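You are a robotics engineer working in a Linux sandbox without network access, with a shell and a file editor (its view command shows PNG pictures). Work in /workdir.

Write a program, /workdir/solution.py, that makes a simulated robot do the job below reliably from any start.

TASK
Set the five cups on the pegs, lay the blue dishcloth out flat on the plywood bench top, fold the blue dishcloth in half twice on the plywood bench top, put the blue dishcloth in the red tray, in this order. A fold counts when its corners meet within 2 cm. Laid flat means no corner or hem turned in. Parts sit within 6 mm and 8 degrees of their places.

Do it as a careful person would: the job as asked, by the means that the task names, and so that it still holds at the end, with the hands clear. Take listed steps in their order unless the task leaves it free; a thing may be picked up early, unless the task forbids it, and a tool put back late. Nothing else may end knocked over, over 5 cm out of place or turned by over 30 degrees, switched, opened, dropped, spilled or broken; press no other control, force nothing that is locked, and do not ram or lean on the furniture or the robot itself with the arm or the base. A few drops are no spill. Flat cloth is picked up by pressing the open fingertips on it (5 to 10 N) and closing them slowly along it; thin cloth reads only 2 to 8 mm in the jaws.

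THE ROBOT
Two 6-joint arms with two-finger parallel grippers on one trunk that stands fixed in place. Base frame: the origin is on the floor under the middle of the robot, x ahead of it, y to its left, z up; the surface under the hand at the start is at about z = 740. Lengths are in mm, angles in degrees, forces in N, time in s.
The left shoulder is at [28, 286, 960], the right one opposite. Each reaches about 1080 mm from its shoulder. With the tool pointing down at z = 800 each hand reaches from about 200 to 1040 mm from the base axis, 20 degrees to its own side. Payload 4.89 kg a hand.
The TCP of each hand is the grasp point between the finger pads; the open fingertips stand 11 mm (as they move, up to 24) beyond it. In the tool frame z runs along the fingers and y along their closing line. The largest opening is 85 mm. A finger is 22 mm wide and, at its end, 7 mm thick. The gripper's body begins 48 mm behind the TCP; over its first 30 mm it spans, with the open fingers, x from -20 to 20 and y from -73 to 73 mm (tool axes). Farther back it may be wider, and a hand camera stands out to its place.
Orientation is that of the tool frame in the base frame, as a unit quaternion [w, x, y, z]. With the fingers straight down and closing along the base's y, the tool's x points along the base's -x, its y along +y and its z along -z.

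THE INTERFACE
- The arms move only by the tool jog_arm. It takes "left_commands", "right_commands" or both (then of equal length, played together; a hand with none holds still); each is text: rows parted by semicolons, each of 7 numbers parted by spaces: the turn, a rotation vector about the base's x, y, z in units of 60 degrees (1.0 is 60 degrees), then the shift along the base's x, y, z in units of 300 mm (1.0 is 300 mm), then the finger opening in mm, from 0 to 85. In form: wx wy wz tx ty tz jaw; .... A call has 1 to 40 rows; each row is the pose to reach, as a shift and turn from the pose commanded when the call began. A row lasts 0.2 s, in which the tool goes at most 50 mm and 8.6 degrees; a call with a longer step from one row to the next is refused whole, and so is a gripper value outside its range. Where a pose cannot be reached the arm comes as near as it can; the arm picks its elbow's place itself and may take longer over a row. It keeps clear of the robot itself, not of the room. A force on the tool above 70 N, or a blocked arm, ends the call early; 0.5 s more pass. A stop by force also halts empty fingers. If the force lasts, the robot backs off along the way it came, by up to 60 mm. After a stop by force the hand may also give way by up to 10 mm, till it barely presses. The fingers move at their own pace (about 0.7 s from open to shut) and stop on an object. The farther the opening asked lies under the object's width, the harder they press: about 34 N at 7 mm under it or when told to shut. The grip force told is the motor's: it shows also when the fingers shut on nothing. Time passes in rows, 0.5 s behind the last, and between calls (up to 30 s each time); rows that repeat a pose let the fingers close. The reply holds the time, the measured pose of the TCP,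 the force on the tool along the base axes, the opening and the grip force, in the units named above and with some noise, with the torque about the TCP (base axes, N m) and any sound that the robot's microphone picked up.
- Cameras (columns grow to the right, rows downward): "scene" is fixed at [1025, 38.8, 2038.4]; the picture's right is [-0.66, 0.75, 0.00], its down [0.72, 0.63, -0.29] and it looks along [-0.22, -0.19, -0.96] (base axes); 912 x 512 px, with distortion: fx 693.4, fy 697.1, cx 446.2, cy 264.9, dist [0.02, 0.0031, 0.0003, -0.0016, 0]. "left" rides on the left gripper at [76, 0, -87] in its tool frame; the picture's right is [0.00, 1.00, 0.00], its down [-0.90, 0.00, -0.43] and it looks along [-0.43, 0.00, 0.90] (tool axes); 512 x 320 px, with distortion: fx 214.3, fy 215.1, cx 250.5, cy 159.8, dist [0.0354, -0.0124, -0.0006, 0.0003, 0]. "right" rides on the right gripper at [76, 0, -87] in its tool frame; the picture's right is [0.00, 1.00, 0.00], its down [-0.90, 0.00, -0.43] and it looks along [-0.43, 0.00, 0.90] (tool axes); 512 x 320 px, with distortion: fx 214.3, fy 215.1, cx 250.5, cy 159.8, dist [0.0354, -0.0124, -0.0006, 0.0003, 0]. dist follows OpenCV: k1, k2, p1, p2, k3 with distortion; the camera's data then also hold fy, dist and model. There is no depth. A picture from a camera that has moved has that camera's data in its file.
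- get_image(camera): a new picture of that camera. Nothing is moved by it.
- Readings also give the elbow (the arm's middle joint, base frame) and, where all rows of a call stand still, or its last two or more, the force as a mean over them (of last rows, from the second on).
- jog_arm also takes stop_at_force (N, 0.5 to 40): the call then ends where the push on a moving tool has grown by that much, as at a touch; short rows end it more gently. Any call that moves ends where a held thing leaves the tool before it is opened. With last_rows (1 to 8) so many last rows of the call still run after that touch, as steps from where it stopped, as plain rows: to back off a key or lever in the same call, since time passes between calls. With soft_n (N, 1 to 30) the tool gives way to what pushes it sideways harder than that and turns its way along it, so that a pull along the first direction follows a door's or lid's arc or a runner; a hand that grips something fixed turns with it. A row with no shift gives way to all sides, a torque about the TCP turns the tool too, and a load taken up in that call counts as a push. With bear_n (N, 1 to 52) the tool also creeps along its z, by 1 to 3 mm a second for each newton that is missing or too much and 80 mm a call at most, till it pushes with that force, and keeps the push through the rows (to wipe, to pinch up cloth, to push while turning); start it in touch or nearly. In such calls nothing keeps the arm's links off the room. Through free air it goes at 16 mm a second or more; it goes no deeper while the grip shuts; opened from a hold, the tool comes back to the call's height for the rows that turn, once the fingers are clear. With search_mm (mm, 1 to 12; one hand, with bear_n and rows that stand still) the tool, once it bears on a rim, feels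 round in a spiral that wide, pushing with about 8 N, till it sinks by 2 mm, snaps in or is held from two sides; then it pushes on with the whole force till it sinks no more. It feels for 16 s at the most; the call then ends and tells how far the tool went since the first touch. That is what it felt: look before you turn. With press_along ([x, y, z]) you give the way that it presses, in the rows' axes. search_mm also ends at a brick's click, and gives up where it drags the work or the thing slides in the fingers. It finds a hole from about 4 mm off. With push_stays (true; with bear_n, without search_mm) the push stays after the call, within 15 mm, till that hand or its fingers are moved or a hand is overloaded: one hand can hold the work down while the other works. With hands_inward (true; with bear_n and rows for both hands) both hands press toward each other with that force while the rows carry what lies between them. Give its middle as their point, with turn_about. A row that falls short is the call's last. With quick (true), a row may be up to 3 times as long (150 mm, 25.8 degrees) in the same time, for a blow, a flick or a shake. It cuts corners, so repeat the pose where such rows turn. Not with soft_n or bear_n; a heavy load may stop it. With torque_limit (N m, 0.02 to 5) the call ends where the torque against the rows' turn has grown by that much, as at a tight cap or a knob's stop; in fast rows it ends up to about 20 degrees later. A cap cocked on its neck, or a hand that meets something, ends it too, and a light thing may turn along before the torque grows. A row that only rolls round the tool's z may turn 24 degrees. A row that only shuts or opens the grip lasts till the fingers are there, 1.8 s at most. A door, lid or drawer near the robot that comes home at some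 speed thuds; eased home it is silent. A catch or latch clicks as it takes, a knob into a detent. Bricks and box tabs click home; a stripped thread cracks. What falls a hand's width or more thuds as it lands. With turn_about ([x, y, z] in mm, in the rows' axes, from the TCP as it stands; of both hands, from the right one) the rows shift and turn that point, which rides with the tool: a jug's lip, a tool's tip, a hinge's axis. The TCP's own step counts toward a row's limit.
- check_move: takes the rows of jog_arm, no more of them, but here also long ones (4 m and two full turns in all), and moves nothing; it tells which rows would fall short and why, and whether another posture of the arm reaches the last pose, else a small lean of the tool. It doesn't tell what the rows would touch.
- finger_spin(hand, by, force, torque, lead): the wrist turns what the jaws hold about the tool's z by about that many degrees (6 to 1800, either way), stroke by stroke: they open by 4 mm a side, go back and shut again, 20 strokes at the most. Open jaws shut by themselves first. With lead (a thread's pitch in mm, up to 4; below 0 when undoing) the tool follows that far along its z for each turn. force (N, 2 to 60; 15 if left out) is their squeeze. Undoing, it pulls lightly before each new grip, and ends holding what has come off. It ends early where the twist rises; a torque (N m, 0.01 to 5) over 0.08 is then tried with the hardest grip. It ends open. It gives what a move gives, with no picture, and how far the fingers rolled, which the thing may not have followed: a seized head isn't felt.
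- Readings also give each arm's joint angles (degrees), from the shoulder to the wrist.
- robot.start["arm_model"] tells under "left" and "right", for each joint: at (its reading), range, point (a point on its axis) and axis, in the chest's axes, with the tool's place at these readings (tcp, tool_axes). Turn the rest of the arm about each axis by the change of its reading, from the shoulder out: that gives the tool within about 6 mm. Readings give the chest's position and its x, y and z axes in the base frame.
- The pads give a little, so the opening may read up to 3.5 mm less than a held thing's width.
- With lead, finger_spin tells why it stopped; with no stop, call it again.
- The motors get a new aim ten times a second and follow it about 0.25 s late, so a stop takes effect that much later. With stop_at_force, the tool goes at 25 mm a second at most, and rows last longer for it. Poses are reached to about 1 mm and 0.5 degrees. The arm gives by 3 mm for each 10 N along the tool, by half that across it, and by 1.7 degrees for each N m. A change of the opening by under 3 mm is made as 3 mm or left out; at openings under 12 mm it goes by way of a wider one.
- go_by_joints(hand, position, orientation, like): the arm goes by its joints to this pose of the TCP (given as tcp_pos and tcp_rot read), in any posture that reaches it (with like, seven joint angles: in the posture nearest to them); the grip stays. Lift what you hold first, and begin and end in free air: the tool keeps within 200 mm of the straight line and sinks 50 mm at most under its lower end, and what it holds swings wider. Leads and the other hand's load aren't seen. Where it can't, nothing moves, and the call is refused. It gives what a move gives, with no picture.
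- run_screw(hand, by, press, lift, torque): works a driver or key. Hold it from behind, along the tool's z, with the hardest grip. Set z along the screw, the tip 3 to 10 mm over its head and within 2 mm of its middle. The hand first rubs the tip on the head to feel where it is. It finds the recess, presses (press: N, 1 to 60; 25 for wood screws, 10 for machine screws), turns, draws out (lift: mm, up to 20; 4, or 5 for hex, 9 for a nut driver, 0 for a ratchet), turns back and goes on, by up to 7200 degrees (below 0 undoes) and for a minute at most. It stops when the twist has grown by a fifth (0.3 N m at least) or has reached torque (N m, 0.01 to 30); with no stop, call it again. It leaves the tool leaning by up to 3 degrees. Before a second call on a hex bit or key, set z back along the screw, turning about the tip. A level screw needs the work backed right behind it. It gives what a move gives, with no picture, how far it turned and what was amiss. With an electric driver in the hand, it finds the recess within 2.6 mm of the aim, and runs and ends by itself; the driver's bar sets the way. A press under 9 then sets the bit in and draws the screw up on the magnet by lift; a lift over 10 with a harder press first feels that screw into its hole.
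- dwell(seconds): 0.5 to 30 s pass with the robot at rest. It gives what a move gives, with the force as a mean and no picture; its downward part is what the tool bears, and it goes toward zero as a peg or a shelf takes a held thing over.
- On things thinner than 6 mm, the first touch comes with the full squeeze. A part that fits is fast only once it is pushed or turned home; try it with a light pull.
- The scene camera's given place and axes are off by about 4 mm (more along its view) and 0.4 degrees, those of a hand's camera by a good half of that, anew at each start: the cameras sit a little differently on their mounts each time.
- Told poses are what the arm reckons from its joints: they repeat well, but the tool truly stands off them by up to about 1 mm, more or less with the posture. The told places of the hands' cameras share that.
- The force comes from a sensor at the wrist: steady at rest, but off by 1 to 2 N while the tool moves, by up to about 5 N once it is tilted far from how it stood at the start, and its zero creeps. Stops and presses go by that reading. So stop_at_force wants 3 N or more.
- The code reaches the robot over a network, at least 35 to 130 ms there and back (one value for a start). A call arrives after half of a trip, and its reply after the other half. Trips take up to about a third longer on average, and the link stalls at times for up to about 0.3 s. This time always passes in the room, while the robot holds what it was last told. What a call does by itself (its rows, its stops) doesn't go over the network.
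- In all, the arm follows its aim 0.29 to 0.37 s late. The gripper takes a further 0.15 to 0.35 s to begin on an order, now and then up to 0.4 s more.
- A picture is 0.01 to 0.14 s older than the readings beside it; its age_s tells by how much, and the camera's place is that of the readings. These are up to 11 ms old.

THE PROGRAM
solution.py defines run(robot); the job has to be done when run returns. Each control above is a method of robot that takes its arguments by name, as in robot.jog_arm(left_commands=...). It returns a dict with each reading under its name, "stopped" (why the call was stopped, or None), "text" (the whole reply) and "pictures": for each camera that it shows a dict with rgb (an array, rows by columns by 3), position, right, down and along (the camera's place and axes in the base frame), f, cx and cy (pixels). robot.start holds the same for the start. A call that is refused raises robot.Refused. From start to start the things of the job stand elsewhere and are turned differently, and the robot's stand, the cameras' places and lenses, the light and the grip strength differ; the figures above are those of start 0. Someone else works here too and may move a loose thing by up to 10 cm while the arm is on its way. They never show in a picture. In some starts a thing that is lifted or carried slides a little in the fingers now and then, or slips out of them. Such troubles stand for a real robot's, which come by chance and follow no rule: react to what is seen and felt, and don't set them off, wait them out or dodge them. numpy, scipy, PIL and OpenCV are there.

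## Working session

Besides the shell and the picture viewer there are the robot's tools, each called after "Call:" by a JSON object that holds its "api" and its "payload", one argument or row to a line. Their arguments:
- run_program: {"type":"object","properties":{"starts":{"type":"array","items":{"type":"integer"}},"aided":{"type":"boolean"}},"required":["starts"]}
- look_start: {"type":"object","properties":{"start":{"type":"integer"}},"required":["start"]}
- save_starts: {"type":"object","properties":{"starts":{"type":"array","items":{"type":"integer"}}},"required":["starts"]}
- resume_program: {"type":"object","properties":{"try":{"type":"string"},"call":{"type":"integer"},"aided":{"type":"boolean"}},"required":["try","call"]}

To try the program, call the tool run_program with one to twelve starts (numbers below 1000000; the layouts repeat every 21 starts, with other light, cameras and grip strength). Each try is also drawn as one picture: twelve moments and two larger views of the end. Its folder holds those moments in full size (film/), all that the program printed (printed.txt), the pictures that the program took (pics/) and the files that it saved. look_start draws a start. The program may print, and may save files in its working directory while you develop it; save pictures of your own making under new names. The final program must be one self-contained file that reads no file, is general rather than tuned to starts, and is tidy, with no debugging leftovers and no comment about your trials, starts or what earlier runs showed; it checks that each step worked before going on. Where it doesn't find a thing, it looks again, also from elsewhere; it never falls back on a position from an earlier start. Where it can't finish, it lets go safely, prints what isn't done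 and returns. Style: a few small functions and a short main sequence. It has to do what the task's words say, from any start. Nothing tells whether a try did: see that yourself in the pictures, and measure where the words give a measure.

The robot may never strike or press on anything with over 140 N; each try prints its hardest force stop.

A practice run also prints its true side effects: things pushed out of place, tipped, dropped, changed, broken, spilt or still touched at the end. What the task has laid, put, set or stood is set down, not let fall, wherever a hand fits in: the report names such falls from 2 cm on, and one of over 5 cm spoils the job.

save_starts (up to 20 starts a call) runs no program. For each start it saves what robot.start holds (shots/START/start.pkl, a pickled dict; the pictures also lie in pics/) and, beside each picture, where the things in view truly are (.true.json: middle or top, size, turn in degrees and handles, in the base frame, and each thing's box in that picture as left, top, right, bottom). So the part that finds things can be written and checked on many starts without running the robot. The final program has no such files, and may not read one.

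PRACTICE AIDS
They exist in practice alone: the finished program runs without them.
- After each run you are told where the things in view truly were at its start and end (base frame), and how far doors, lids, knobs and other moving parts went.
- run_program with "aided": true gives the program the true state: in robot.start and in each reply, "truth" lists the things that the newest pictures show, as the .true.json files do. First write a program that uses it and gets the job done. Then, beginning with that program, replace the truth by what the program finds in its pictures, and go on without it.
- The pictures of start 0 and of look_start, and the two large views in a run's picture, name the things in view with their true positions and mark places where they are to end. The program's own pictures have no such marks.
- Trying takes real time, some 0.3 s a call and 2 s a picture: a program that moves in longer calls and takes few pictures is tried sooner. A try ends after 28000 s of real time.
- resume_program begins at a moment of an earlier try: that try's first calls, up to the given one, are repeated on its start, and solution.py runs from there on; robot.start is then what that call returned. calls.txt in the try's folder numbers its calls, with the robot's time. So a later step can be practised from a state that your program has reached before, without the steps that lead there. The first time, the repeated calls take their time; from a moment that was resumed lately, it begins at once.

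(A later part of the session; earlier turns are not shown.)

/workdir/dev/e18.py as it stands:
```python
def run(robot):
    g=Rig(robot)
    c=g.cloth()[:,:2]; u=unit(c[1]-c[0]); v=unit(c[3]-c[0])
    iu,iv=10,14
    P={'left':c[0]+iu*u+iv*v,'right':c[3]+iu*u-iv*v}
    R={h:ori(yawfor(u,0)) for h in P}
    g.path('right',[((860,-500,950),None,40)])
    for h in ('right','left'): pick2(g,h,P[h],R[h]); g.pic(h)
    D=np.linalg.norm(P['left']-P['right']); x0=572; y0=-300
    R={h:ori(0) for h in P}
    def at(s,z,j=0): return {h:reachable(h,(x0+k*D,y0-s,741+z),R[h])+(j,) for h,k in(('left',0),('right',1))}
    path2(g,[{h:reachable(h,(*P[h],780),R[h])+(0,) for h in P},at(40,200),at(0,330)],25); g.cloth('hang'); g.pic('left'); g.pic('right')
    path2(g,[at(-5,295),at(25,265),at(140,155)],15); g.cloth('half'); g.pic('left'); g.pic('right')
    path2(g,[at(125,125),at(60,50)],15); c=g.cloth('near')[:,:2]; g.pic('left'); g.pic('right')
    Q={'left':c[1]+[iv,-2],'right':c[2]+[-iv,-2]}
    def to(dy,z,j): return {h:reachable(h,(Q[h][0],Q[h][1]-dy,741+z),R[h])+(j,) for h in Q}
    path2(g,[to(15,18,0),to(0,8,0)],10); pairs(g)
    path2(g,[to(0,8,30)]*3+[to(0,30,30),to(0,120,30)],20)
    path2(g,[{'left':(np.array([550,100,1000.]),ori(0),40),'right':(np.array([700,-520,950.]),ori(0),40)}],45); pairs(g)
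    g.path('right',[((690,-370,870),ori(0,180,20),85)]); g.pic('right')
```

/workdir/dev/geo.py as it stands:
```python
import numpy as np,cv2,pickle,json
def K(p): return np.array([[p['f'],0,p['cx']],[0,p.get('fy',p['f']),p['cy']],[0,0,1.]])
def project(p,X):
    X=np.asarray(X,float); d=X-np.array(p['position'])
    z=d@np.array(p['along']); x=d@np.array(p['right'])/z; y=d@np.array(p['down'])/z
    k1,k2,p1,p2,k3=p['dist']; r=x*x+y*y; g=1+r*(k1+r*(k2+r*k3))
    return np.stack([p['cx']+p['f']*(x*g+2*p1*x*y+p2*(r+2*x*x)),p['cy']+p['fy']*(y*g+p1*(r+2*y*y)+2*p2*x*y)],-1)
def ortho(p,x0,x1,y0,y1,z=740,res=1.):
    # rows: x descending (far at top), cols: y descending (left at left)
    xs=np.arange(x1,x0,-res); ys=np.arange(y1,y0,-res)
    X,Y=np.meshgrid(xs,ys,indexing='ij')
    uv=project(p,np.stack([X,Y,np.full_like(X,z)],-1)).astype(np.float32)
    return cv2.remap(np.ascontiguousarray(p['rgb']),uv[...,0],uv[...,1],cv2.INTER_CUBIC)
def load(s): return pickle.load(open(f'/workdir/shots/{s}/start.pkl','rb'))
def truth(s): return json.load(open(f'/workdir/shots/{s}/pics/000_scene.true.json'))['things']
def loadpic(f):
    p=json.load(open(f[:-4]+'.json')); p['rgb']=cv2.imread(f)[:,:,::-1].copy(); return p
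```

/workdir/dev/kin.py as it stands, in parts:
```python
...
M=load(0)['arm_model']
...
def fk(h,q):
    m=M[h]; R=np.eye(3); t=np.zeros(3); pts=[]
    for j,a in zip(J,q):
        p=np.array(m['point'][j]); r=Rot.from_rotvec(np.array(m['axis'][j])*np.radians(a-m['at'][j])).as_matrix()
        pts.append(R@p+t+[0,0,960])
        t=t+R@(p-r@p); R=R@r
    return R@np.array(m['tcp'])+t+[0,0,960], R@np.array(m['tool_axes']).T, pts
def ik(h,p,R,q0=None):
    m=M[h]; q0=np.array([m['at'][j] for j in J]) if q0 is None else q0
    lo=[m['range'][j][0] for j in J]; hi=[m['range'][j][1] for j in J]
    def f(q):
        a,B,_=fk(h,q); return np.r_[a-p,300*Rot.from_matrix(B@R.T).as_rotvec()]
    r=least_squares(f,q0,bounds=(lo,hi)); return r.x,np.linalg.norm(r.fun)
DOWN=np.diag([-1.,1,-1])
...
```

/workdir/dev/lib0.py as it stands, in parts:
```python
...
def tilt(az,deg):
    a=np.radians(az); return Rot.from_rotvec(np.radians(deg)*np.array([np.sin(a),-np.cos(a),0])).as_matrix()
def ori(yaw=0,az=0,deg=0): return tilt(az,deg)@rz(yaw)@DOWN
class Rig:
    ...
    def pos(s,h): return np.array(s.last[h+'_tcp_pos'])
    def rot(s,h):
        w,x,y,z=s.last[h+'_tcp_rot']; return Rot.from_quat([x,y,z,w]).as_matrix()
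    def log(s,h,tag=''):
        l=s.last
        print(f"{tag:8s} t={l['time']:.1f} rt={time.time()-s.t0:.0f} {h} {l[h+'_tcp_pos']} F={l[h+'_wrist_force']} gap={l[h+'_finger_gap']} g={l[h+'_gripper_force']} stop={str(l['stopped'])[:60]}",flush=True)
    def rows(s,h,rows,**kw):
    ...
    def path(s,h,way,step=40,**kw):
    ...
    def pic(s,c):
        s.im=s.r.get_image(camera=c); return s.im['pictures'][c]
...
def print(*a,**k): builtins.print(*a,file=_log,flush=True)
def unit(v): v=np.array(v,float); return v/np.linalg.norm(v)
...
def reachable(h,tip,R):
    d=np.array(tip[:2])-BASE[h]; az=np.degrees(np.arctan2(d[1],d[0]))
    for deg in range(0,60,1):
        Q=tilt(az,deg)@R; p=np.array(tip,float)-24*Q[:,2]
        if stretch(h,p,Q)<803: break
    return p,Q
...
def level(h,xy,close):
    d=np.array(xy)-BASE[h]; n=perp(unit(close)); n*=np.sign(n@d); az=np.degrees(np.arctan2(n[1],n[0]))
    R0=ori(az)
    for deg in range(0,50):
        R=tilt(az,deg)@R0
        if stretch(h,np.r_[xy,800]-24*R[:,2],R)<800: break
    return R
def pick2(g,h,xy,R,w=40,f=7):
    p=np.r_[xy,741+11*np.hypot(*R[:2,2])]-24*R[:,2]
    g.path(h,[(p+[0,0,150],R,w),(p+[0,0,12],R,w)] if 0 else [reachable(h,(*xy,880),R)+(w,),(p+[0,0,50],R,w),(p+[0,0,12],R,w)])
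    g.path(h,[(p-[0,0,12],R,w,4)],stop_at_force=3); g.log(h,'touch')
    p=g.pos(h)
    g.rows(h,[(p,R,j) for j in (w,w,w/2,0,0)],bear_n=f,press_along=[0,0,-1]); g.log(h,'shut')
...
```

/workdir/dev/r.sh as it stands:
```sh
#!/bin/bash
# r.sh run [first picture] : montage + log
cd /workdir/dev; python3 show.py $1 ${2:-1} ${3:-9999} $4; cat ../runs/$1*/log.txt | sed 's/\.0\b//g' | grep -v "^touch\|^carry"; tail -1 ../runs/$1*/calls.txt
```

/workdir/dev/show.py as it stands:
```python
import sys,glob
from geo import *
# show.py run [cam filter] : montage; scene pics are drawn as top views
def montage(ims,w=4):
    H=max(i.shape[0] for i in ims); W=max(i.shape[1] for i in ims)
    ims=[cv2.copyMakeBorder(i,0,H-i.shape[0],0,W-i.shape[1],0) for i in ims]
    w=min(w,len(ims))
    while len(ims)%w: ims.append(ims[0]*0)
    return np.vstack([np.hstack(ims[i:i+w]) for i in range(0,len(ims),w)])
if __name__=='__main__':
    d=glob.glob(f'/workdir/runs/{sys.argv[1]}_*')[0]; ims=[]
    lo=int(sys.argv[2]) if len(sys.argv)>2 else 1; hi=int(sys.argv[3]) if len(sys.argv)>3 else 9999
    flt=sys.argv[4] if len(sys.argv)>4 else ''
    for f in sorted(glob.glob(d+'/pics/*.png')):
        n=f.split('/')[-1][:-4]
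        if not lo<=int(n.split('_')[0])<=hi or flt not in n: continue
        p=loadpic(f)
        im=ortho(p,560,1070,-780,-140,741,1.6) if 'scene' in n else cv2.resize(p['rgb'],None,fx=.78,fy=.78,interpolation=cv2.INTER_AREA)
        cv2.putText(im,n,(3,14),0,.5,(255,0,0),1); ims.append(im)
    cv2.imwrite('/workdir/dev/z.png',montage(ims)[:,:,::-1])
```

Call:
{"api": "resume_program", "payload": {
  "try": "011_start14",
  "call": 93,
  "aided": true
}}

```text
start 14: the program ran to its end; ended at 285 s after 29 calls; force stops 0; side effects: none; picture: runs/023_start14/film.png
truly, at the start (base frame, mm): cup drainer middle [723.0, -99.0, 761.0], turned -92.0 degrees; green dosing cup middle [780.0, 202.0, 760.0], turned -180.0 degrees; green dosing cup middle [640.0, -15.0, 760.0], turned 157.0 degrees; green dosing cup middle [636.0, -117.0, 760.0], turned 170.0 degrees; green dosing cup middle [638.0, -197.0, 760.0], turned -165.0 degrees; green dosing cup middle [663.0, -283.0, 760.0], turned -143.0 degrees; blue dishcloth middle [929.0, -295.0, 758.0], its own corners [[879.0, -240.0, 741.0], [873.0, -370.0, 742.0], [950.0, -396.0, 741.0], [980.0, -167.0, 741.0]], 34% lying open; plywood bench top top [888.0, -286.0, 740.0], turned -90.0 degrees; cloth tray top [896.0, -45.0, 744.0], turned -90.0 degrees; white squeeze bottle middle [748.0, 140.0, 778.0], turned -82.0 degrees; purple tip cap middle [663.0, 237.0, 748.0], turned -180.0 degrees; pink nozzle middle [728.0, 227.0, 757.0], turned -180.0 degrees; purple squeeze bottle middle [838.0, 140.0, 778.0], turned -101.0 degrees; black tip cap middle [663.0, 292.0, 748.0], turned -180.0 degrees; white nozzle middle [728.0, 289.0, 757.0], turned 180.0 degrees; white tip cap middle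 [663.0, 347.0, 748.0], turned -180.0 degrees
truly, at the end (base frame, mm): cup drainer middle [723.0, -99.0, 761.0], turned -92.0 degrees; green dosing cup middle [780.0, 202.0, 760.0], turned -180.0 degrees; green dosing cup middle [640.0, -15.0, 760.0], turned 157.0 degrees; green dosing cup middle [636.0, -117.0, 760.0], turned 170.0 degrees; green dosing cup middle [638.0, -197.0, 760.0], turned -165.0 degrees; green dosing cup middle [723.0, -98.0, 772.0], turned -142.0 degrees; blue dishcloth middle [806.0, -356.0, 753.0], its own corners [[868.0, -303.0, 741.0], [720.0, -363.0, 741.0], [875.0, -318.0, 751.0], [876.0, -323.0, 749.0]], 29% lying open; plywood bench top top [888.0, -286.0, 740.0], turned -90.0 degrees; cloth tray top [896.0, -45.0, 744.0], turned -90.0 degrees; white squeeze bottle middle [748.0, 140.0, 778.0], turned -82.0 degrees; purple tip cap middle [663.0, 237.0, 748.0], turned -180.0 degrees; pink nozzle middle [728.0, 227.0, 757.0], turned -180.0 degrees; black tip cap middle [663.0, 292.0, 748.0], turned -180.0 degrees; white nozzle middle [728.0, 289.0, 757.0], turned 180.0 degrees; purple squeeze bottle middle [838.0, 140.0, 778.0], turned -101.0 degrees; white tip cap middle [663.0, 347.0, 748.0], turned -180.0 degrees
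```

```bash
cd /workdir/dev; ls ../runs/023*/pics | head -30 | tr '\n' ' '; ./r.sh 023 2
```

```text
124_scene.json 124_scene.png 129_right.json 129_right.png 134_left.json 134_left.png 136_scene.json 136_scene.png 137_left.json 137_left.png 138_right.json 138_right.png 140_scene.json 140_scene.png 141_left.json 141_left.png 142_right.json 142_right.png 144_scene.json 144_scene.png 145_left.json 145_left.png 146_right.json 146_right.png 148_scene.json 148_scene.png 151_scene.json 151_scene.png 153_right.json 153_right.png  cloth [[686, -283, 741], [645, -566, 744], [922, -604, 755], [963, -323, 741]] open 0.94 top 755
shut     t=256.1 rt=12 right [948.4, -332.2, 764.9] F=[1.3, -1.4, 6.8] gap=8.8 g=33.4 stop=None
shut     t=261.6 rt=21 left [693.6, -289, 856] F=[0, 0.3, 0] gap=40.5 g=0 stop=None
two      t=265.9 rt=28 left [570.3, -296.6, 1094.2] F=[0.5, 0.2, -0.6] gap=0 g=27.8 stop=None
two      t=265.9 rt=28 right [822.1, -299.9, 1090.7] F=[0.7, -0.1, -0.1] gap=8.8 g=33.5 stop=None
hang cloth [[878, -247, 835], [721, -380, 743], [898, -240, 819], [836, -295, 1077]] open 0.21 top 1083
two      t=270.2 rt=37 left [565.7, -432.1, 918.6] F=[0.3, 0.6, 1.3] gap=0 g=27.7 stop=None
two      t=270.2 rt=37 right [824.2, -440.3, 920.8] F=[0.2, -0.2, 0.2] gap=8.8 g=33.1 stop=None
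half cloth [[865, -319, 741], [720, -377, 742], [876, -343, 741], [839, -436, 907]] open 0.27 top 913
two      t=273 rt=44 left [571.3, -356.9, 814.6] F=[0.1, 0.1, 0.2] gap=0 g=27.9 stop=None
two      t=273 rt=44 right [823.8, -359, 814.8] F=[0.5, -0.6, 0.4] gap=8.8 g=33.4 stop=None
near cloth [[867, -320, 741], [720, -377, 743], [877, -342, 741], [838, -355, 801]] open 0.28 top 807
two      t=277.4 rt=53 left [724.8, -368.4, 769.2] F=[1.1, -0.4, 1.9] gap=0 g=27.8 stop=None
two      t=277.4 rt=53 right [863.6, -344.1, 773] F=[0.5, -0.7, 0.2] gap=8.8 g=33.9 stop=None
 cloth [[867, -311, 741], [720, -375, 741], [874, -328, 750], [878, -340, 760]] open 0.29 top 792
pairs [(2, 0, 20), (3, 0, 36), (3, 2, 16)]
two      t=280.1 rt=57 left [724.9, -369, 879.7] F=[1.3, 0.8, 1.3] gap=29.9 g=0.1 stop=None
two      t=280.1 rt=57 right [863, -344.2, 884.6] F=[0.3, 0, -0.1] gap=29.9 g=0 stop=None
two      t=283.2 rt=59 left [549.9, 100.2, 1000.2] F=[0, 0.5, -0.8] gap=40 g=0.1 stop=None
two      t=283.2 rt=59 right [699.8, -520, 949.8] F=[0.4, 0.1, -0.2] gap=40 g=0.1 stop=None
 cloth [[868, -303, 741], [720, -363, 741], [875, -318, 751], [876, -323, 749]] open 0.29 top 789
pairs [(2, 0, 19), (3, 0, 23), (3, 2, 5)]
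122 284.9 s get_image
```

View /workdir/dev/z.png

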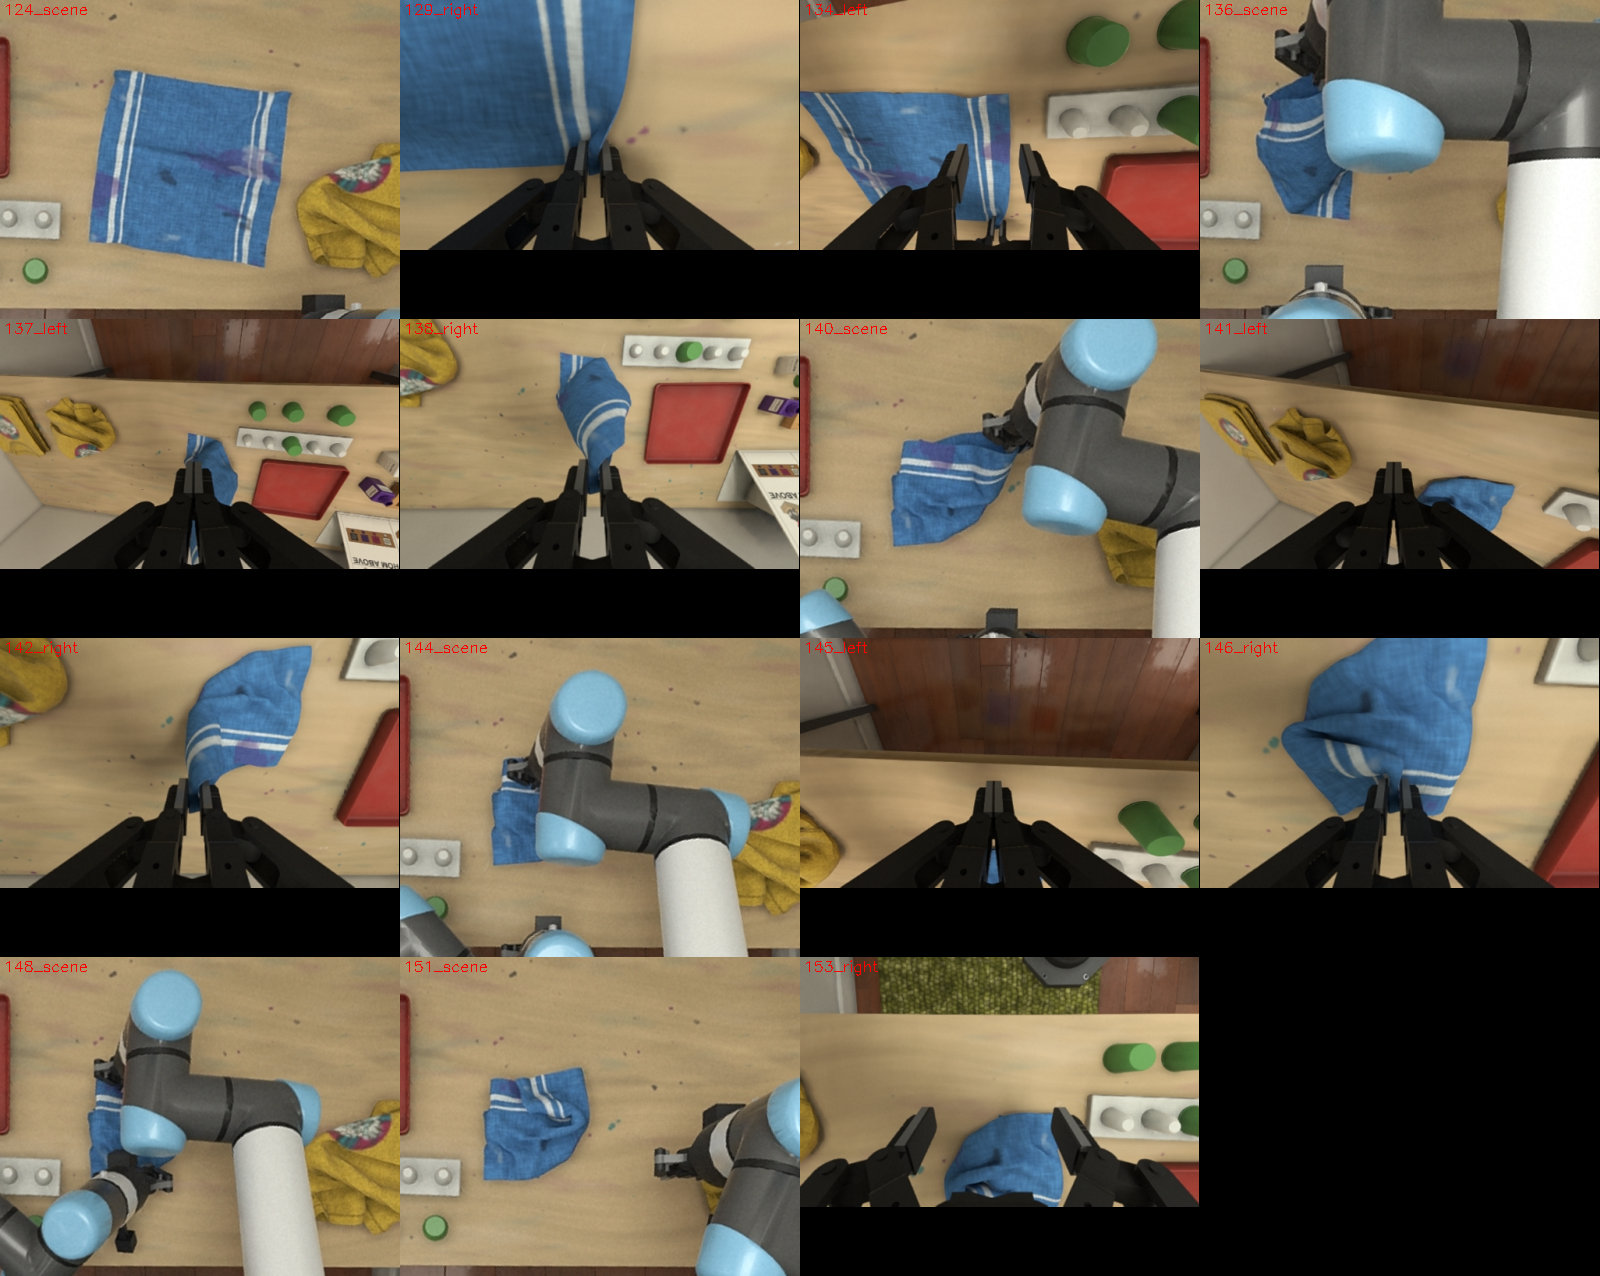

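```bash
cd /workdir/runs/023*; sed -n 94,104p calls.txt | cut -c1-300; grep -i "touch" log.txt; ls; cat printed.txt | head
```

```text
94 246.3 s get_image
95 248.7 s jog_arm
96 251.3 s jog_arm
97 253.0 s jog_arm
98 256.1 s jog_arm
99 256.1 s get_image
100 259.1 s jog_arm
101 260.8 s jog_arm
102 261.6 s jog_arm
103 261.7 s get_image
104 265.9 s jog_arm
touch    t=253.0 rt=6 right [948.2, -331.5, 763.3] F=[0.2, -0.2, 1.0] gap=40.0 g=0.2 stop=stopped in row 6 (right hand): the force on the tool changed
touch    t=260.8 rt=19 left [693.8, -290.0, 856.4] F=[-0.4, 0.7, 0.0] gap=40.5 g=0.1 stop=None
calls.txt
film
film.png
log.txt
pics
printed.txt
solution.py
```

```bash
cd /workdir/dev; python3 -c "
from kin import *
import numpy as np
np.set_printoptions(precision=0,suppress=True)
print(M['right']); 
def rz(d): return Rot.from_euler('z',d,degrees=True).as_matrix()
for h,p in (('right',(948,-332,765)),('left',(693.6,-289,856))):
    q,e=ik(h,np.array(p),rz(-8)@DOWN); print(h,q,e); print(np.array(fk(h,q)[2]))
"
```

```text
{'at': [-14.53, 5.27, 0.0, 101.64, 107.0, 90.09, -14.53], 'range': [[-170.0, 170.0], [-95.0, 112.0], [0.0, 0.0], [2.0, 164.0], [-66.0, 273.0], [-170.0, 170.0], [-175.0, 175.0]], 'point': [[60.0, -420.0, 0.0], [94.6, -286.4, 0.0], [94.6, -286.4, 0.0], [99.6, -423.0, 423.2], [462.6, -517.1, 309.2], [494.5, -394.2, 309.2], [591.4, -419.4, 209.3]], 'axis': [[0.0, 0.0, 1.0], [0.2509, 0.968, 0.0], [0.0, 0.0, 0.0], [0.2509, 0.968, 0.0], [-0.2509, -0.968, 0.0], [-0.968, 0.2509, -0.0014], [0.001, -0.0018, -1.0]], 'slides': [False, False, False, False, False, False, False], 'tcp': [591.5, -419.7, 67.3], 'tool_axes': [[-1.0, 0.0, -0.001], [0.0, 1.0, -0.0018], [0.001, -0.0018, -1.0]]}
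right [ -3.  71.  33. 104.  90.   5.] 4.3083270222869194e-13
[[  60. -420.  960.]
 [  67. -282.  960.]
 [ 461. -434. 1100.]
 [ 842. -454. 1007.]
 [ 848. -327. 1007.]
 [ 948. -332.  907.]]
left [40. 80.  2. 85. 90. 32.] 27.104687182681545
[[  60.  420.  960.]
 [ -28.  314.  960.]
 [ 377.  147. 1034.]
 [ 675. -102. 1089.]
 [ 594. -199. 1089.]
 [ 674. -268.  995.]]
```

```bash
cd /workdir/dev; sed -i "s/R={h:ori(yawfor(u,0)) for h in P}/R={h:level(h,P[h],u) for h in P}/; s/^    R={h:ori(0) for h in P}/    R={h:ori(0) for h in P}/" e18.py; cat lib0.py e18.py > ../solution.py
```

```text
(no output)
```

Call:
{"api": "resume_program", "payload": {
  "try": "011_start14",
  "call": 93,
  "aided": true
}}

```text
start 14: the program ran to its end; ended at 284 s after 29 calls; force stops 0; side effects: none; picture: runs/024_start14/film.png
truly, at the start (base frame, mm): cup drainer middle [723.0, -99.0, 761.0], turned -92.0 degrees; green dosing cup middle [780.0, 202.0, 760.0], turned -180.0 degrees; green dosing cup middle [640.0, -15.0, 760.0], turned 157.0 degrees; green dosing cup middle [636.0, -117.0, 760.0], turned 170.0 degrees; green dosing cup middle [638.0, -197.0, 760.0], turned -165.0 degrees; green dosing cup middle [663.0, -283.0, 760.0], turned -143.0 degrees; blue dishcloth middle [929.0, -295.0, 758.0], its own corners [[879.0, -240.0, 741.0], [873.0, -370.0, 742.0], [950.0, -396.0, 741.0], [980.0, -167.0, 741.0]], 34% lying open; plywood bench top top [888.0, -286.0, 740.0], turned -90.0 degrees; cloth tray top [896.0, -45.0, 744.0], turned -90.0 degrees; white squeeze bottle middle [748.0, 140.0, 778.0], turned -82.0 degrees; purple tip cap middle [663.0, 237.0, 748.0], turned -180.0 degrees; pink nozzle middle [728.0, 227.0, 757.0], turned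 -180.0 degrees; purple squeeze bottle middle [838.0, 140.0, 778.0], turned -101.0 degrees; black tip cap middle [663.0, 292.0, 748.0], turned -180.0 degrees; white nozzle middle [728.0, 289.0, 757.0], turned 180.0 degrees; white tip cap middle [663.0, 347.0, 748.0], turned -180.0 degrees
truly, at the end (base frame, mm): cup drainer middle [723.0, -99.0, 761.0], turned -92.0 degrees; green dosing cup middle [780.0, 202.0, 760.0], turned -180.0 degrees; green dosing cup middle [640.0, -15.0, 760.0], turned 157.0 degrees; green dosing cup middle [636.0, -117.0, 760.0], turned 170.0 degrees; green dosing cup middle [638.0, -197.0, 760.0], turned -165.0 degrees; green dosing cup middle [723.0, -98.0, 772.0], turned -142.0 degrees; blue dishcloth middle [820.0, -354.0, 753.0], its own corners [[862.0, -323.0, 742.0], [721.0, -365.0, 744.0], [904.0, -290.0, 741.0], [904.0, -297.0, 747.0]], 30% lying open; plywood bench top top [888.0, -286.0, 740.0], turned -90.0 degrees; cloth tray top [896.0, -45.0, 744.0], turned -90.0 degrees; white squeeze bottle middle [748.0, 140.0, 778.0], turned -82.0 degrees; purple tip cap middle [663.0, 237.0, 748.0], turned -180.0 degrees; pink nozzle middle [728.0, 227.0, 757.0], turned -180.0 degrees; black tip cap middle [663.0, 292.0, 748.0], turned -180.0 degrees; white nozzle middle [728.0, 289.0, 757.0], turned 180.0 degrees; purple squeeze bottle middle [838.0, 140.0, 778.0], turned -101.0 degrees; white tip cap middle [663.0, 347.0, 748.0], turned -180.0 degrees
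```

```bash
cd /workdir/dev; ./r.sh 024 125 | grep -v ^two
```

```text
 cloth [[686, -283, 741], [645, -566, 744], [922, -604, 755], [963, -323, 741]] open 0.94 top 755
shut     t=256 rt=11 right [948.5, -332.4, 765.1] F=[-0.7, -1, 6.8] gap=8.3 g=37.8 stop=None
shut     t=260.8 rt=19 left [690.2, -290, 903.3] F=[0.1, 0.4, 0.7] gap=40 g=0 stop=None
hang cloth [[853, -282, 828], [716, -369, 743], [879, -246, 812], [837, -295, 1077]] open 0.22 top 1083
half cloth [[857, -335, 743], [716, -369, 743], [904, -310, 742], [839, -437, 907]] open 0.26 top 912
near cloth [[857, -336, 743], [716, -369, 743], [904, -310, 742], [838, -355, 802]] open 0.27 top 807
 cloth [[861, -323, 742], [719, -372, 743], [905, -292, 741], [904, -308, 760]] open 0.29 top 798
pairs [(2, 0, 54), (3, 0, 49), (3, 2, 25)]
 cloth [[862, -323, 742], [721, -365, 744], [904, -290, 741], [904, -297, 747]] open 0.3 top 796
pairs [(2, 0, 53), (3, 0, 50), (3, 2, 9)]
122 284.5 s get_image
```

View /workdir/dev/z.png

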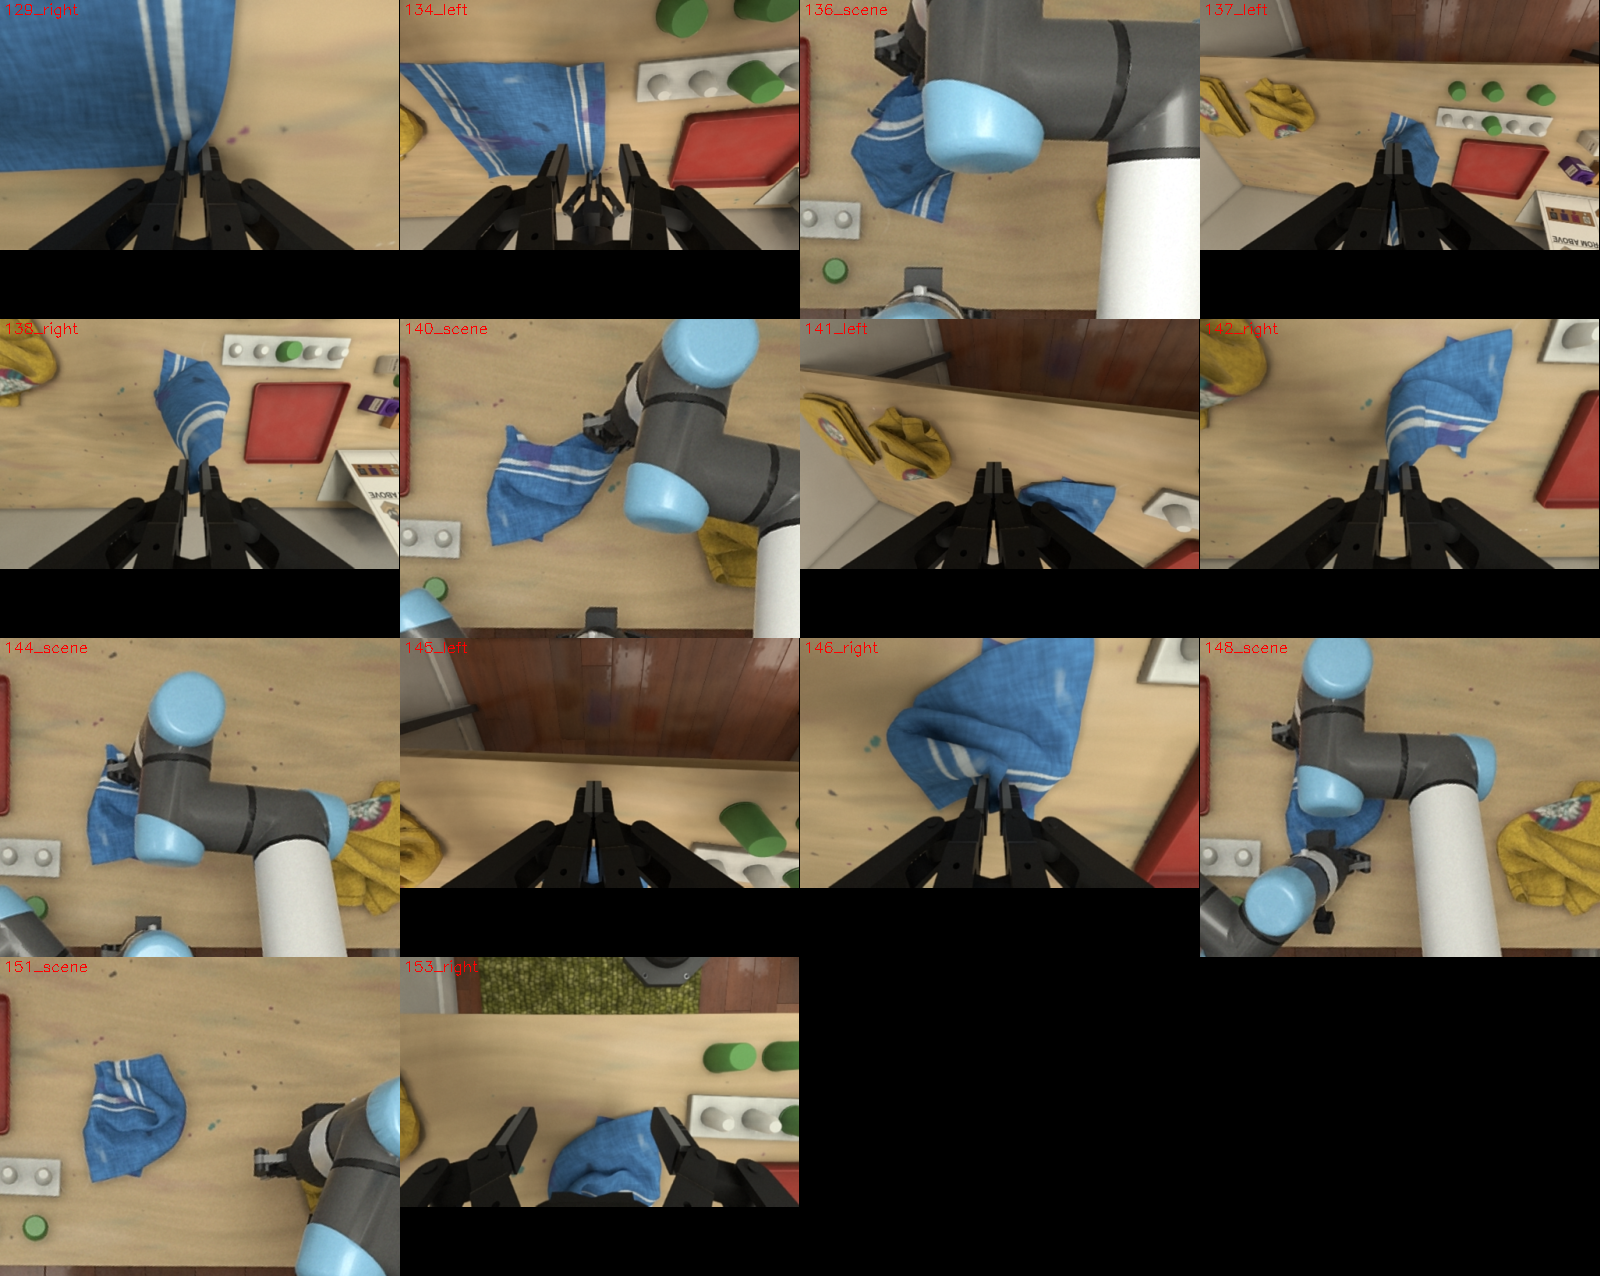

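```bash
cd /workdir/dev; cat >> lib0.py <<'E'
def check(g,h,way):
    p0,R0=g.pos(h),g.rot(h)
    txt=';'.join(' '.join(f'{v:.5f}' for v in (*(Rot.from_matrix(R@R0.T).as_rotvec(degrees=True)/60),*((p-p0)/300),40)) for p,R in way)
    r=g.r.check_move(**{h+'_commands':txt}); print({k:v for k,v in r.items() if k not in('pictures','truth')}); return r
E
cat > e19.py <<'E'
def run(robot):
    g=Rig(robot); h='left'; xy=np.array([698,-295.]); u=unit([-41,-283])
    R=level(h,xy,u); print(R.round(2)); p=np.r_[xy,741]-24*R[:,2]
    check(g,h,[reachable(h,(*xy,880),R),(p+[0,0,50],R),(p,R)])
    check(g,h,[reachable(h,(*xy,z),ori(0)) for z in (880,800,741)])
    check(g,h,[reachable(h,(*xy,z),tilt(-50,20)@ori(0)) for z in (880,800,741)])
    g.path(h,[reachable(h,(*xy,880),R)+(40,),(p+[0,0,50],R,40)]); print(g.last['text'])
    h='right'; g.path(h,[(None,None,40)]*3+[((800,-400,950),None,40)])
    g.path('left',[((550,100,1000),ori(0),40)])
    for t in (50,70,90):
      for yaw in (90,-90):
        R=tilt(0,t)@ori(yaw); print(t,yaw); check(g,h,[(np.array([560,-380,900.]),ori(yaw)),(np.array([545,-380,745.]),R)])
E
cat lib0.py e19.py > ../solution.py
```

```text
(no output)
```

Call:
{"api": "resume_program", "payload": {
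  "try": "024_start14",
  "call": 98
}}

```text
start 14: the program ran to its end; ended at 266 s after 12 calls; force stops 0; side effects: none; picture: runs/025_start14/film.png
truly, at the start (base frame, mm): cup drainer middle [723.0, -99.0, 761.0], turned -92.0 degrees; green dosing cup middle [780.0, 202.0, 760.0], turned -180.0 degrees; green dosing cup middle [640.0, -15.0, 760.0], turned 157.0 degrees; green dosing cup middle [636.0, -117.0, 760.0], turned 170.0 degrees; green dosing cup middle [638.0, -197.0, 760.0], turned -165.0 degrees; green dosing cup middle [663.0, -283.0, 760.0], turned -143.0 degrees; blue dishcloth middle [929.0, -295.0, 758.0], its own corners [[879.0, -240.0, 741.0], [873.0, -370.0, 742.0], [950.0, -396.0, 741.0], [980.0, -167.0, 741.0]], 34% lying open; plywood bench top top [888.0, -286.0, 740.0], turned -90.0 degrees; cloth tray top [896.0, -45.0, 744.0], turned -90.0 degrees; white squeeze bottle middle [748.0, 140.0, 778.0], turned -82.0 degrees; purple tip cap middle [663.0, 237.0, 748.0], turned -180.0 degrees; pink nozzle middle [728.0, 227.0, 757.0], turned -180.0 degrees; purple squeeze bottle middle [838.0, 140.0, 778.0], turned -101.0 degrees; black tip cap middle [663.0, 292.0, 748.0], turned -180.0 degrees; white nozzle middle [728.0, 289.0, 757.0], turned 180.0 degrees; white tip cap middle [663.0, 347.0, 748.0], turned -180.0 degrees
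truly, at the end (base frame, mm): cup drainer middle [723.0, -99.0, 761.0], turned -92.0 degrees; green dosing cup middle [780.0, 202.0, 760.0], turned -180.0 degrees; green dosing cup middle [640.0, -15.0, 760.0], turned 157.0 degrees; green dosing cup middle [636.0, -117.0, 760.0], turned 170.0 degrees; green dosing cup middle [638.0, -197.0, 760.0], turned -165.0 degrees; green dosing cup middle [723.0, -98.0, 772.0], turned -142.0 degrees; blue dishcloth middle [810.0, -439.0, 742.0], its own corners [[683.0, -280.0, 741.0], [648.0, -567.0, 743.0], [936.0, -599.0, 753.0], [969.0, -315.0, 741.0]], 97% lying open; plywood bench top top [888.0, -286.0, 740.0], turned -90.0 degrees; cloth tray top [896.0, -45.0, 744.0], turned -90.0 degrees; white squeeze bottle middle [748.0, 140.0, 778.0], turned -82.0 degrees; purple tip cap middle [663.0, 237.0, 748.0], turned -180.0 degrees; pink nozzle middle [728.0, 227.0, 757.0], turned -180.0 degrees; black tip cap middle [663.0, 292.0, 748.0], turned -180.0 degrees; white nozzle middle [728.0, 289.0, 757.0], turned 180.0 degrees; purple squeeze bottle middle [838.0, 140.0, 778.0], turned -101.0 degrees; white tip cap middle [663.0, 347.0, 748.0], turned -180.0 degrees
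```

```bash
cd /workdir/runs; cat 025*/log.txt | cut -c1-900
```

```text
[[-0.95  0.14  0.27]
 [ 0.14  0.99 -0.04]
 [-0.28 -0.   -0.96]]
{'stopped': None, 'text': 'left hand would fall short: row 1, 2, 3 (row 1: the arm would meet the other arm; short by 5.0 mm and 0.0 degrees; another posture of the arm reaches the last pose)', 'left hand would fall short': 'row 1, 2, 3 (row 1: the arm would meet the other arm; short by 5.0 mm and 0.0 degrees; another posture of the arm reaches the last pose)'}
{'stopped': None, 'text': 'every row is in reach', 'every row is in reach': ''}
{'stopped': None, 'text': 'every row is in reach', 'every row is in reach': ''}
time: 258.8
left_tcp_pos: [689.5, -288.8, 904.5]
left_tcp_rot: [0.148, 0.07, 0.986, -0.021]
left_wrist_force: [-0.1, 0.4, 0.7]
left_moment: [-0.03, 0.03, 0.01]
left_finger_gap: 40.0
left_gripper_force: 0.1
left_joint angles: [42.5, 67.6, 0.0, 24.1, 106.6, 98.6, 33.3]
left_elbow: [345.0, 148.9, 1122.2]
left hand out of reach, approached as far as the arm can: row 10 (row 10: the arm would meet the other arm; short by 5.0 mm and 0.0 degrees)
right_tcp_pos: [948.3, -332.2, 764.9]
right_tcp_rot: [0.001, 0.07, 0.998, -0.004]
right_wrist_force: [0.6, -0.2, 8.3]
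right_moment: [-0.03, -0.01, -0.02]
right_finger_gap: 8.3
right_gripper_force: 37.6
right_joint angles: [-2.9, 70.9, 0.0, 32.7, 103.8, 90.4, 5.2]
right_elbow: [461.0, -432.9, 1099.2]
left joints allow a turn about the tool's z of: [200.0, -140.0]
chest position: [-0.4, -0.1, 960.2]
chest axes: [[1.0, -0.0001, 0.0003], [0.0001, 1.0, 0.0], [-0.0003, 0.0, 1.0]]
50 90
{'stopped': None, 'text': 'every row is in reach', 'every row is in reach': ''}
50 -90
{'stopped': None, 'text': 'every row is in reach', 'every row is in reach': ''}
70 90
{'stopped': None, 'text': 'right hand would fall short: row 2 (row 2: joint 4 at its end (1 is at the shoulder); short by 16.0 mm and 7.0 degrees; another posture of the arm reaches the last pose)', 'right hand would fall short': 'row 2 (row 2: joint 4 at its end (1 is at the shoulder); short by 16.0 mm and 7.0 degrees; another posture of the arm reaches the last pose)'}
70 -90
{'stopped': None, 'text': 'right hand would fall short: row 2 (row 2: joint 4 at its end (1 is at the shoulder); short by 15.0 mm and 7.0 degrees; another posture of the arm reaches the last pose)', 'right hand would fall short': 'row 2 (row 2: joint 4 at its end (1 is at the shoulder); short by 15.0 mm and 7.0 degrees; another posture of the arm reaches the last pose)'}
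90 90
{'stopped': None, 'text': 'right hand would fall short: row 2 (row 2: joint 4 at its end (1 is at the shoulder); short by 43.0 mm and 28.0 degrees; another posture of the arm reaches the last pose)', 'right hand would fall short': 'row 2 (row 2: joint 4 at its end (1 is at the shoulder); short by 43.0 mm and 28.0 degrees; another posture of the arm reaches the last pose)'}
90 -90
{'stopped': None, 'text': 'right hand would fall short: row 2 (row 2: joint 4 at its end (1 is at the shoulder); short by 43.0 mm and 27.0 degrees; another posture of the arm reaches the last pose)', 'right hand would fall short': 'row 2 (row 2: joint 4 at its end (1 is at the shoulder); short by 43.0 mm and 27.0 degrees; another posture of the arm reaches the last pose)'}
```

```bash
cd /workdir/dev; python3 - <<'E'
s=open('e18.py').read()
s=s.replace("""    g.path('right',[((860,-500,950),None,40)])
    for h in ('right','left'): pick2(g,h,P[h],R[h]); g.pic(h)
""","""    g.path('right',[((700,-620,950),None,40)])
    h='left'; pick2(g,h,P[h],R[h]); g.pic(h); R[h]=tilt(-55,25)@ori(-8); g.path(h,[reachable(h,(*P[h],752),R[h])+(0,)]); g.log(h)
    h='right'; pick2(g,h,P[h],R[h]); g.pic(h)
""").replace("R={h:ori(0) for h in P}","R={'left':tilt(-55,25)@ori(0),'right':ori(0)}")
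open('e18.py','w').write(s)
s=open('lib0.py').read()
s=s.replace("""stop={str(l['stopped'])[:60]}",flush=True)""","""stop={str(l['stopped'])[:60]}",*[t[:200] for t in l['text'].split('\\n') if 'out of reach' in t],flush=True)""")
open('lib0.py','w').write(s)
E
cat lib0.py e18.py > ../solution.py
```

```text
(no output)
```

Call:
{"api": "resume_program", "payload": {
  "try": "011_start14",
  "call": 93,
  "aided": true
}}

```text
start 14: the program ran to its end; ended at 290 s after 30 calls; force stops 0; side effects: none; picture: runs/026_start14/film.png
truly, at the start (base frame, mm): cup drainer middle [723.0, -99.0, 761.0], turned -92.0 degrees; green dosing cup middle [780.0, 202.0, 760.0], turned -180.0 degrees; green dosing cup middle [640.0, -15.0, 760.0], turned 157.0 degrees; green dosing cup middle [636.0, -117.0, 760.0], turned 170.0 degrees; green dosing cup middle [638.0, -197.0, 760.0], turned -165.0 degrees; green dosing cup middle [663.0, -283.0, 760.0], turned -143.0 degrees; blue dishcloth middle [929.0, -295.0, 758.0], its own corners [[879.0, -240.0, 741.0], [873.0, -370.0, 742.0], [950.0, -396.0, 741.0], [980.0, -167.0, 741.0]], 34% lying open; plywood bench top top [888.0, -286.0, 740.0], turned -90.0 degrees; cloth tray top [896.0, -45.0, 744.0], turned -90.0 degrees; white squeeze bottle middle [748.0, 140.0, 778.0], turned -82.0 degrees; purple tip cap middle [663.0, 237.0, 748.0], turned -180.0 degrees; pink nozzle middle [728.0, 227.0, 757.0], turned -180.0 degrees; purple squeeze bottle middle [838.0, 140.0, 778.0], turned -101.0 degrees; black tip cap middle [663.0, 292.0, 748.0], turned -180.0 degrees; white nozzle middle [728.0, 289.0, 757.0], turned 180.0 degrees; white tip cap middle [663.0, 347.0, 748.0], turned -180.0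 degrees
truly, at the end (base frame, mm): cup drainer middle [723.0, -99.0, 761.0], turned -92.0 degrees; green dosing cup middle [780.0, 202.0, 760.0], turned -180.0 degrees; green dosing cup middle [640.0, -15.0, 760.0], turned 157.0 degrees; green dosing cup middle [636.0, -117.0, 760.0], turned 170.0 degrees; green dosing cup middle [638.0, -197.0, 760.0], turned -165.0 degrees; green dosing cup middle [723.0, -98.0, 772.0], turned -142.0 degrees; blue dishcloth middle [711.0, -392.0, 744.0], its own corners [[598.0, -411.0, 762.0], [581.0, -344.0, 741.0], [860.0, -340.0, 741.0], [838.0, -340.0, 758.0]], 45% lying open; plywood bench top top [888.0, -286.0, 740.0], turned -90.0 degrees; cloth tray top [896.0, -45.0, 744.0], turned -90.0 degrees; white squeeze bottle middle [748.0, 140.0, 778.0], turned -82.0 degrees; purple tip cap middle [663.0, 237.0, 748.0], turned -180.0 degrees; pink nozzle middle [728.0, 227.0, 757.0], turned -180.0 degrees; black tip cap middle [663.0, 292.0, 748.0], turned -180.0 degrees; white nozzle middle [728.0, 289.0, 757.0], turned 180.0 degrees; purple squeeze bottle middle [838.0, 140.0, 778.0], turned -101.0 degrees; white tip cap middle [663.0, 347.0, 748.0], turned -180.0 degrees
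```

```bash
cd /workdir/dev; ./r.sh 026 125 | grep -v "^two.*None$"
```

```text
 cloth [[686, -283, 741], [645, -566, 744], [922, -604, 755], [963, -323, 741]] open 0.94 top 755
shut     t=260.2 rt=19 left [691.8, -294.6, 766] F=[0.3, -1.2, 7.5] gap=2.7 g=8.1 stop=None
         t=261.5 rt=23 left [692.4, -286.3, 769.3] F=[0.8, 0.7, 0.9] gap=2.7 g=7.7 stop=None
shut     t=269.2 rt=37 right [948.3, -331.3, 764.8] F=[0.3, -0.4, 6.2] gap=2.4 g=15 stop=None
hang cloth [[559, -299, 1069], [561, -340, 808], [845, -345, 807], [833, -299, 1071]] open 0.14 top 1090
half cloth [[559, -441, 894], [581, -365, 741], [857, -340, 741], [834, -440, 899]] open 0.41 top 918
near cloth [[560, -359, 789], [581, -365, 741], [857, -340, 741], [834, -359, 794]] open 0.44 top 813
 cloth [[583, -367, 746], [581, -352, 741], [860, -340, 741], [853, -342, 753]] open 0.45 top 772
pairs [(1, 0, 16), (3, 2, 14)]
 cloth [[598, -411, 762], [581, -344, 741], [860, -340, 741], [838, -340, 758]] open 0.45 top 762
pairs [(1, 0, 72), (3, 2, 28)]
123 290.1 s get_image
```

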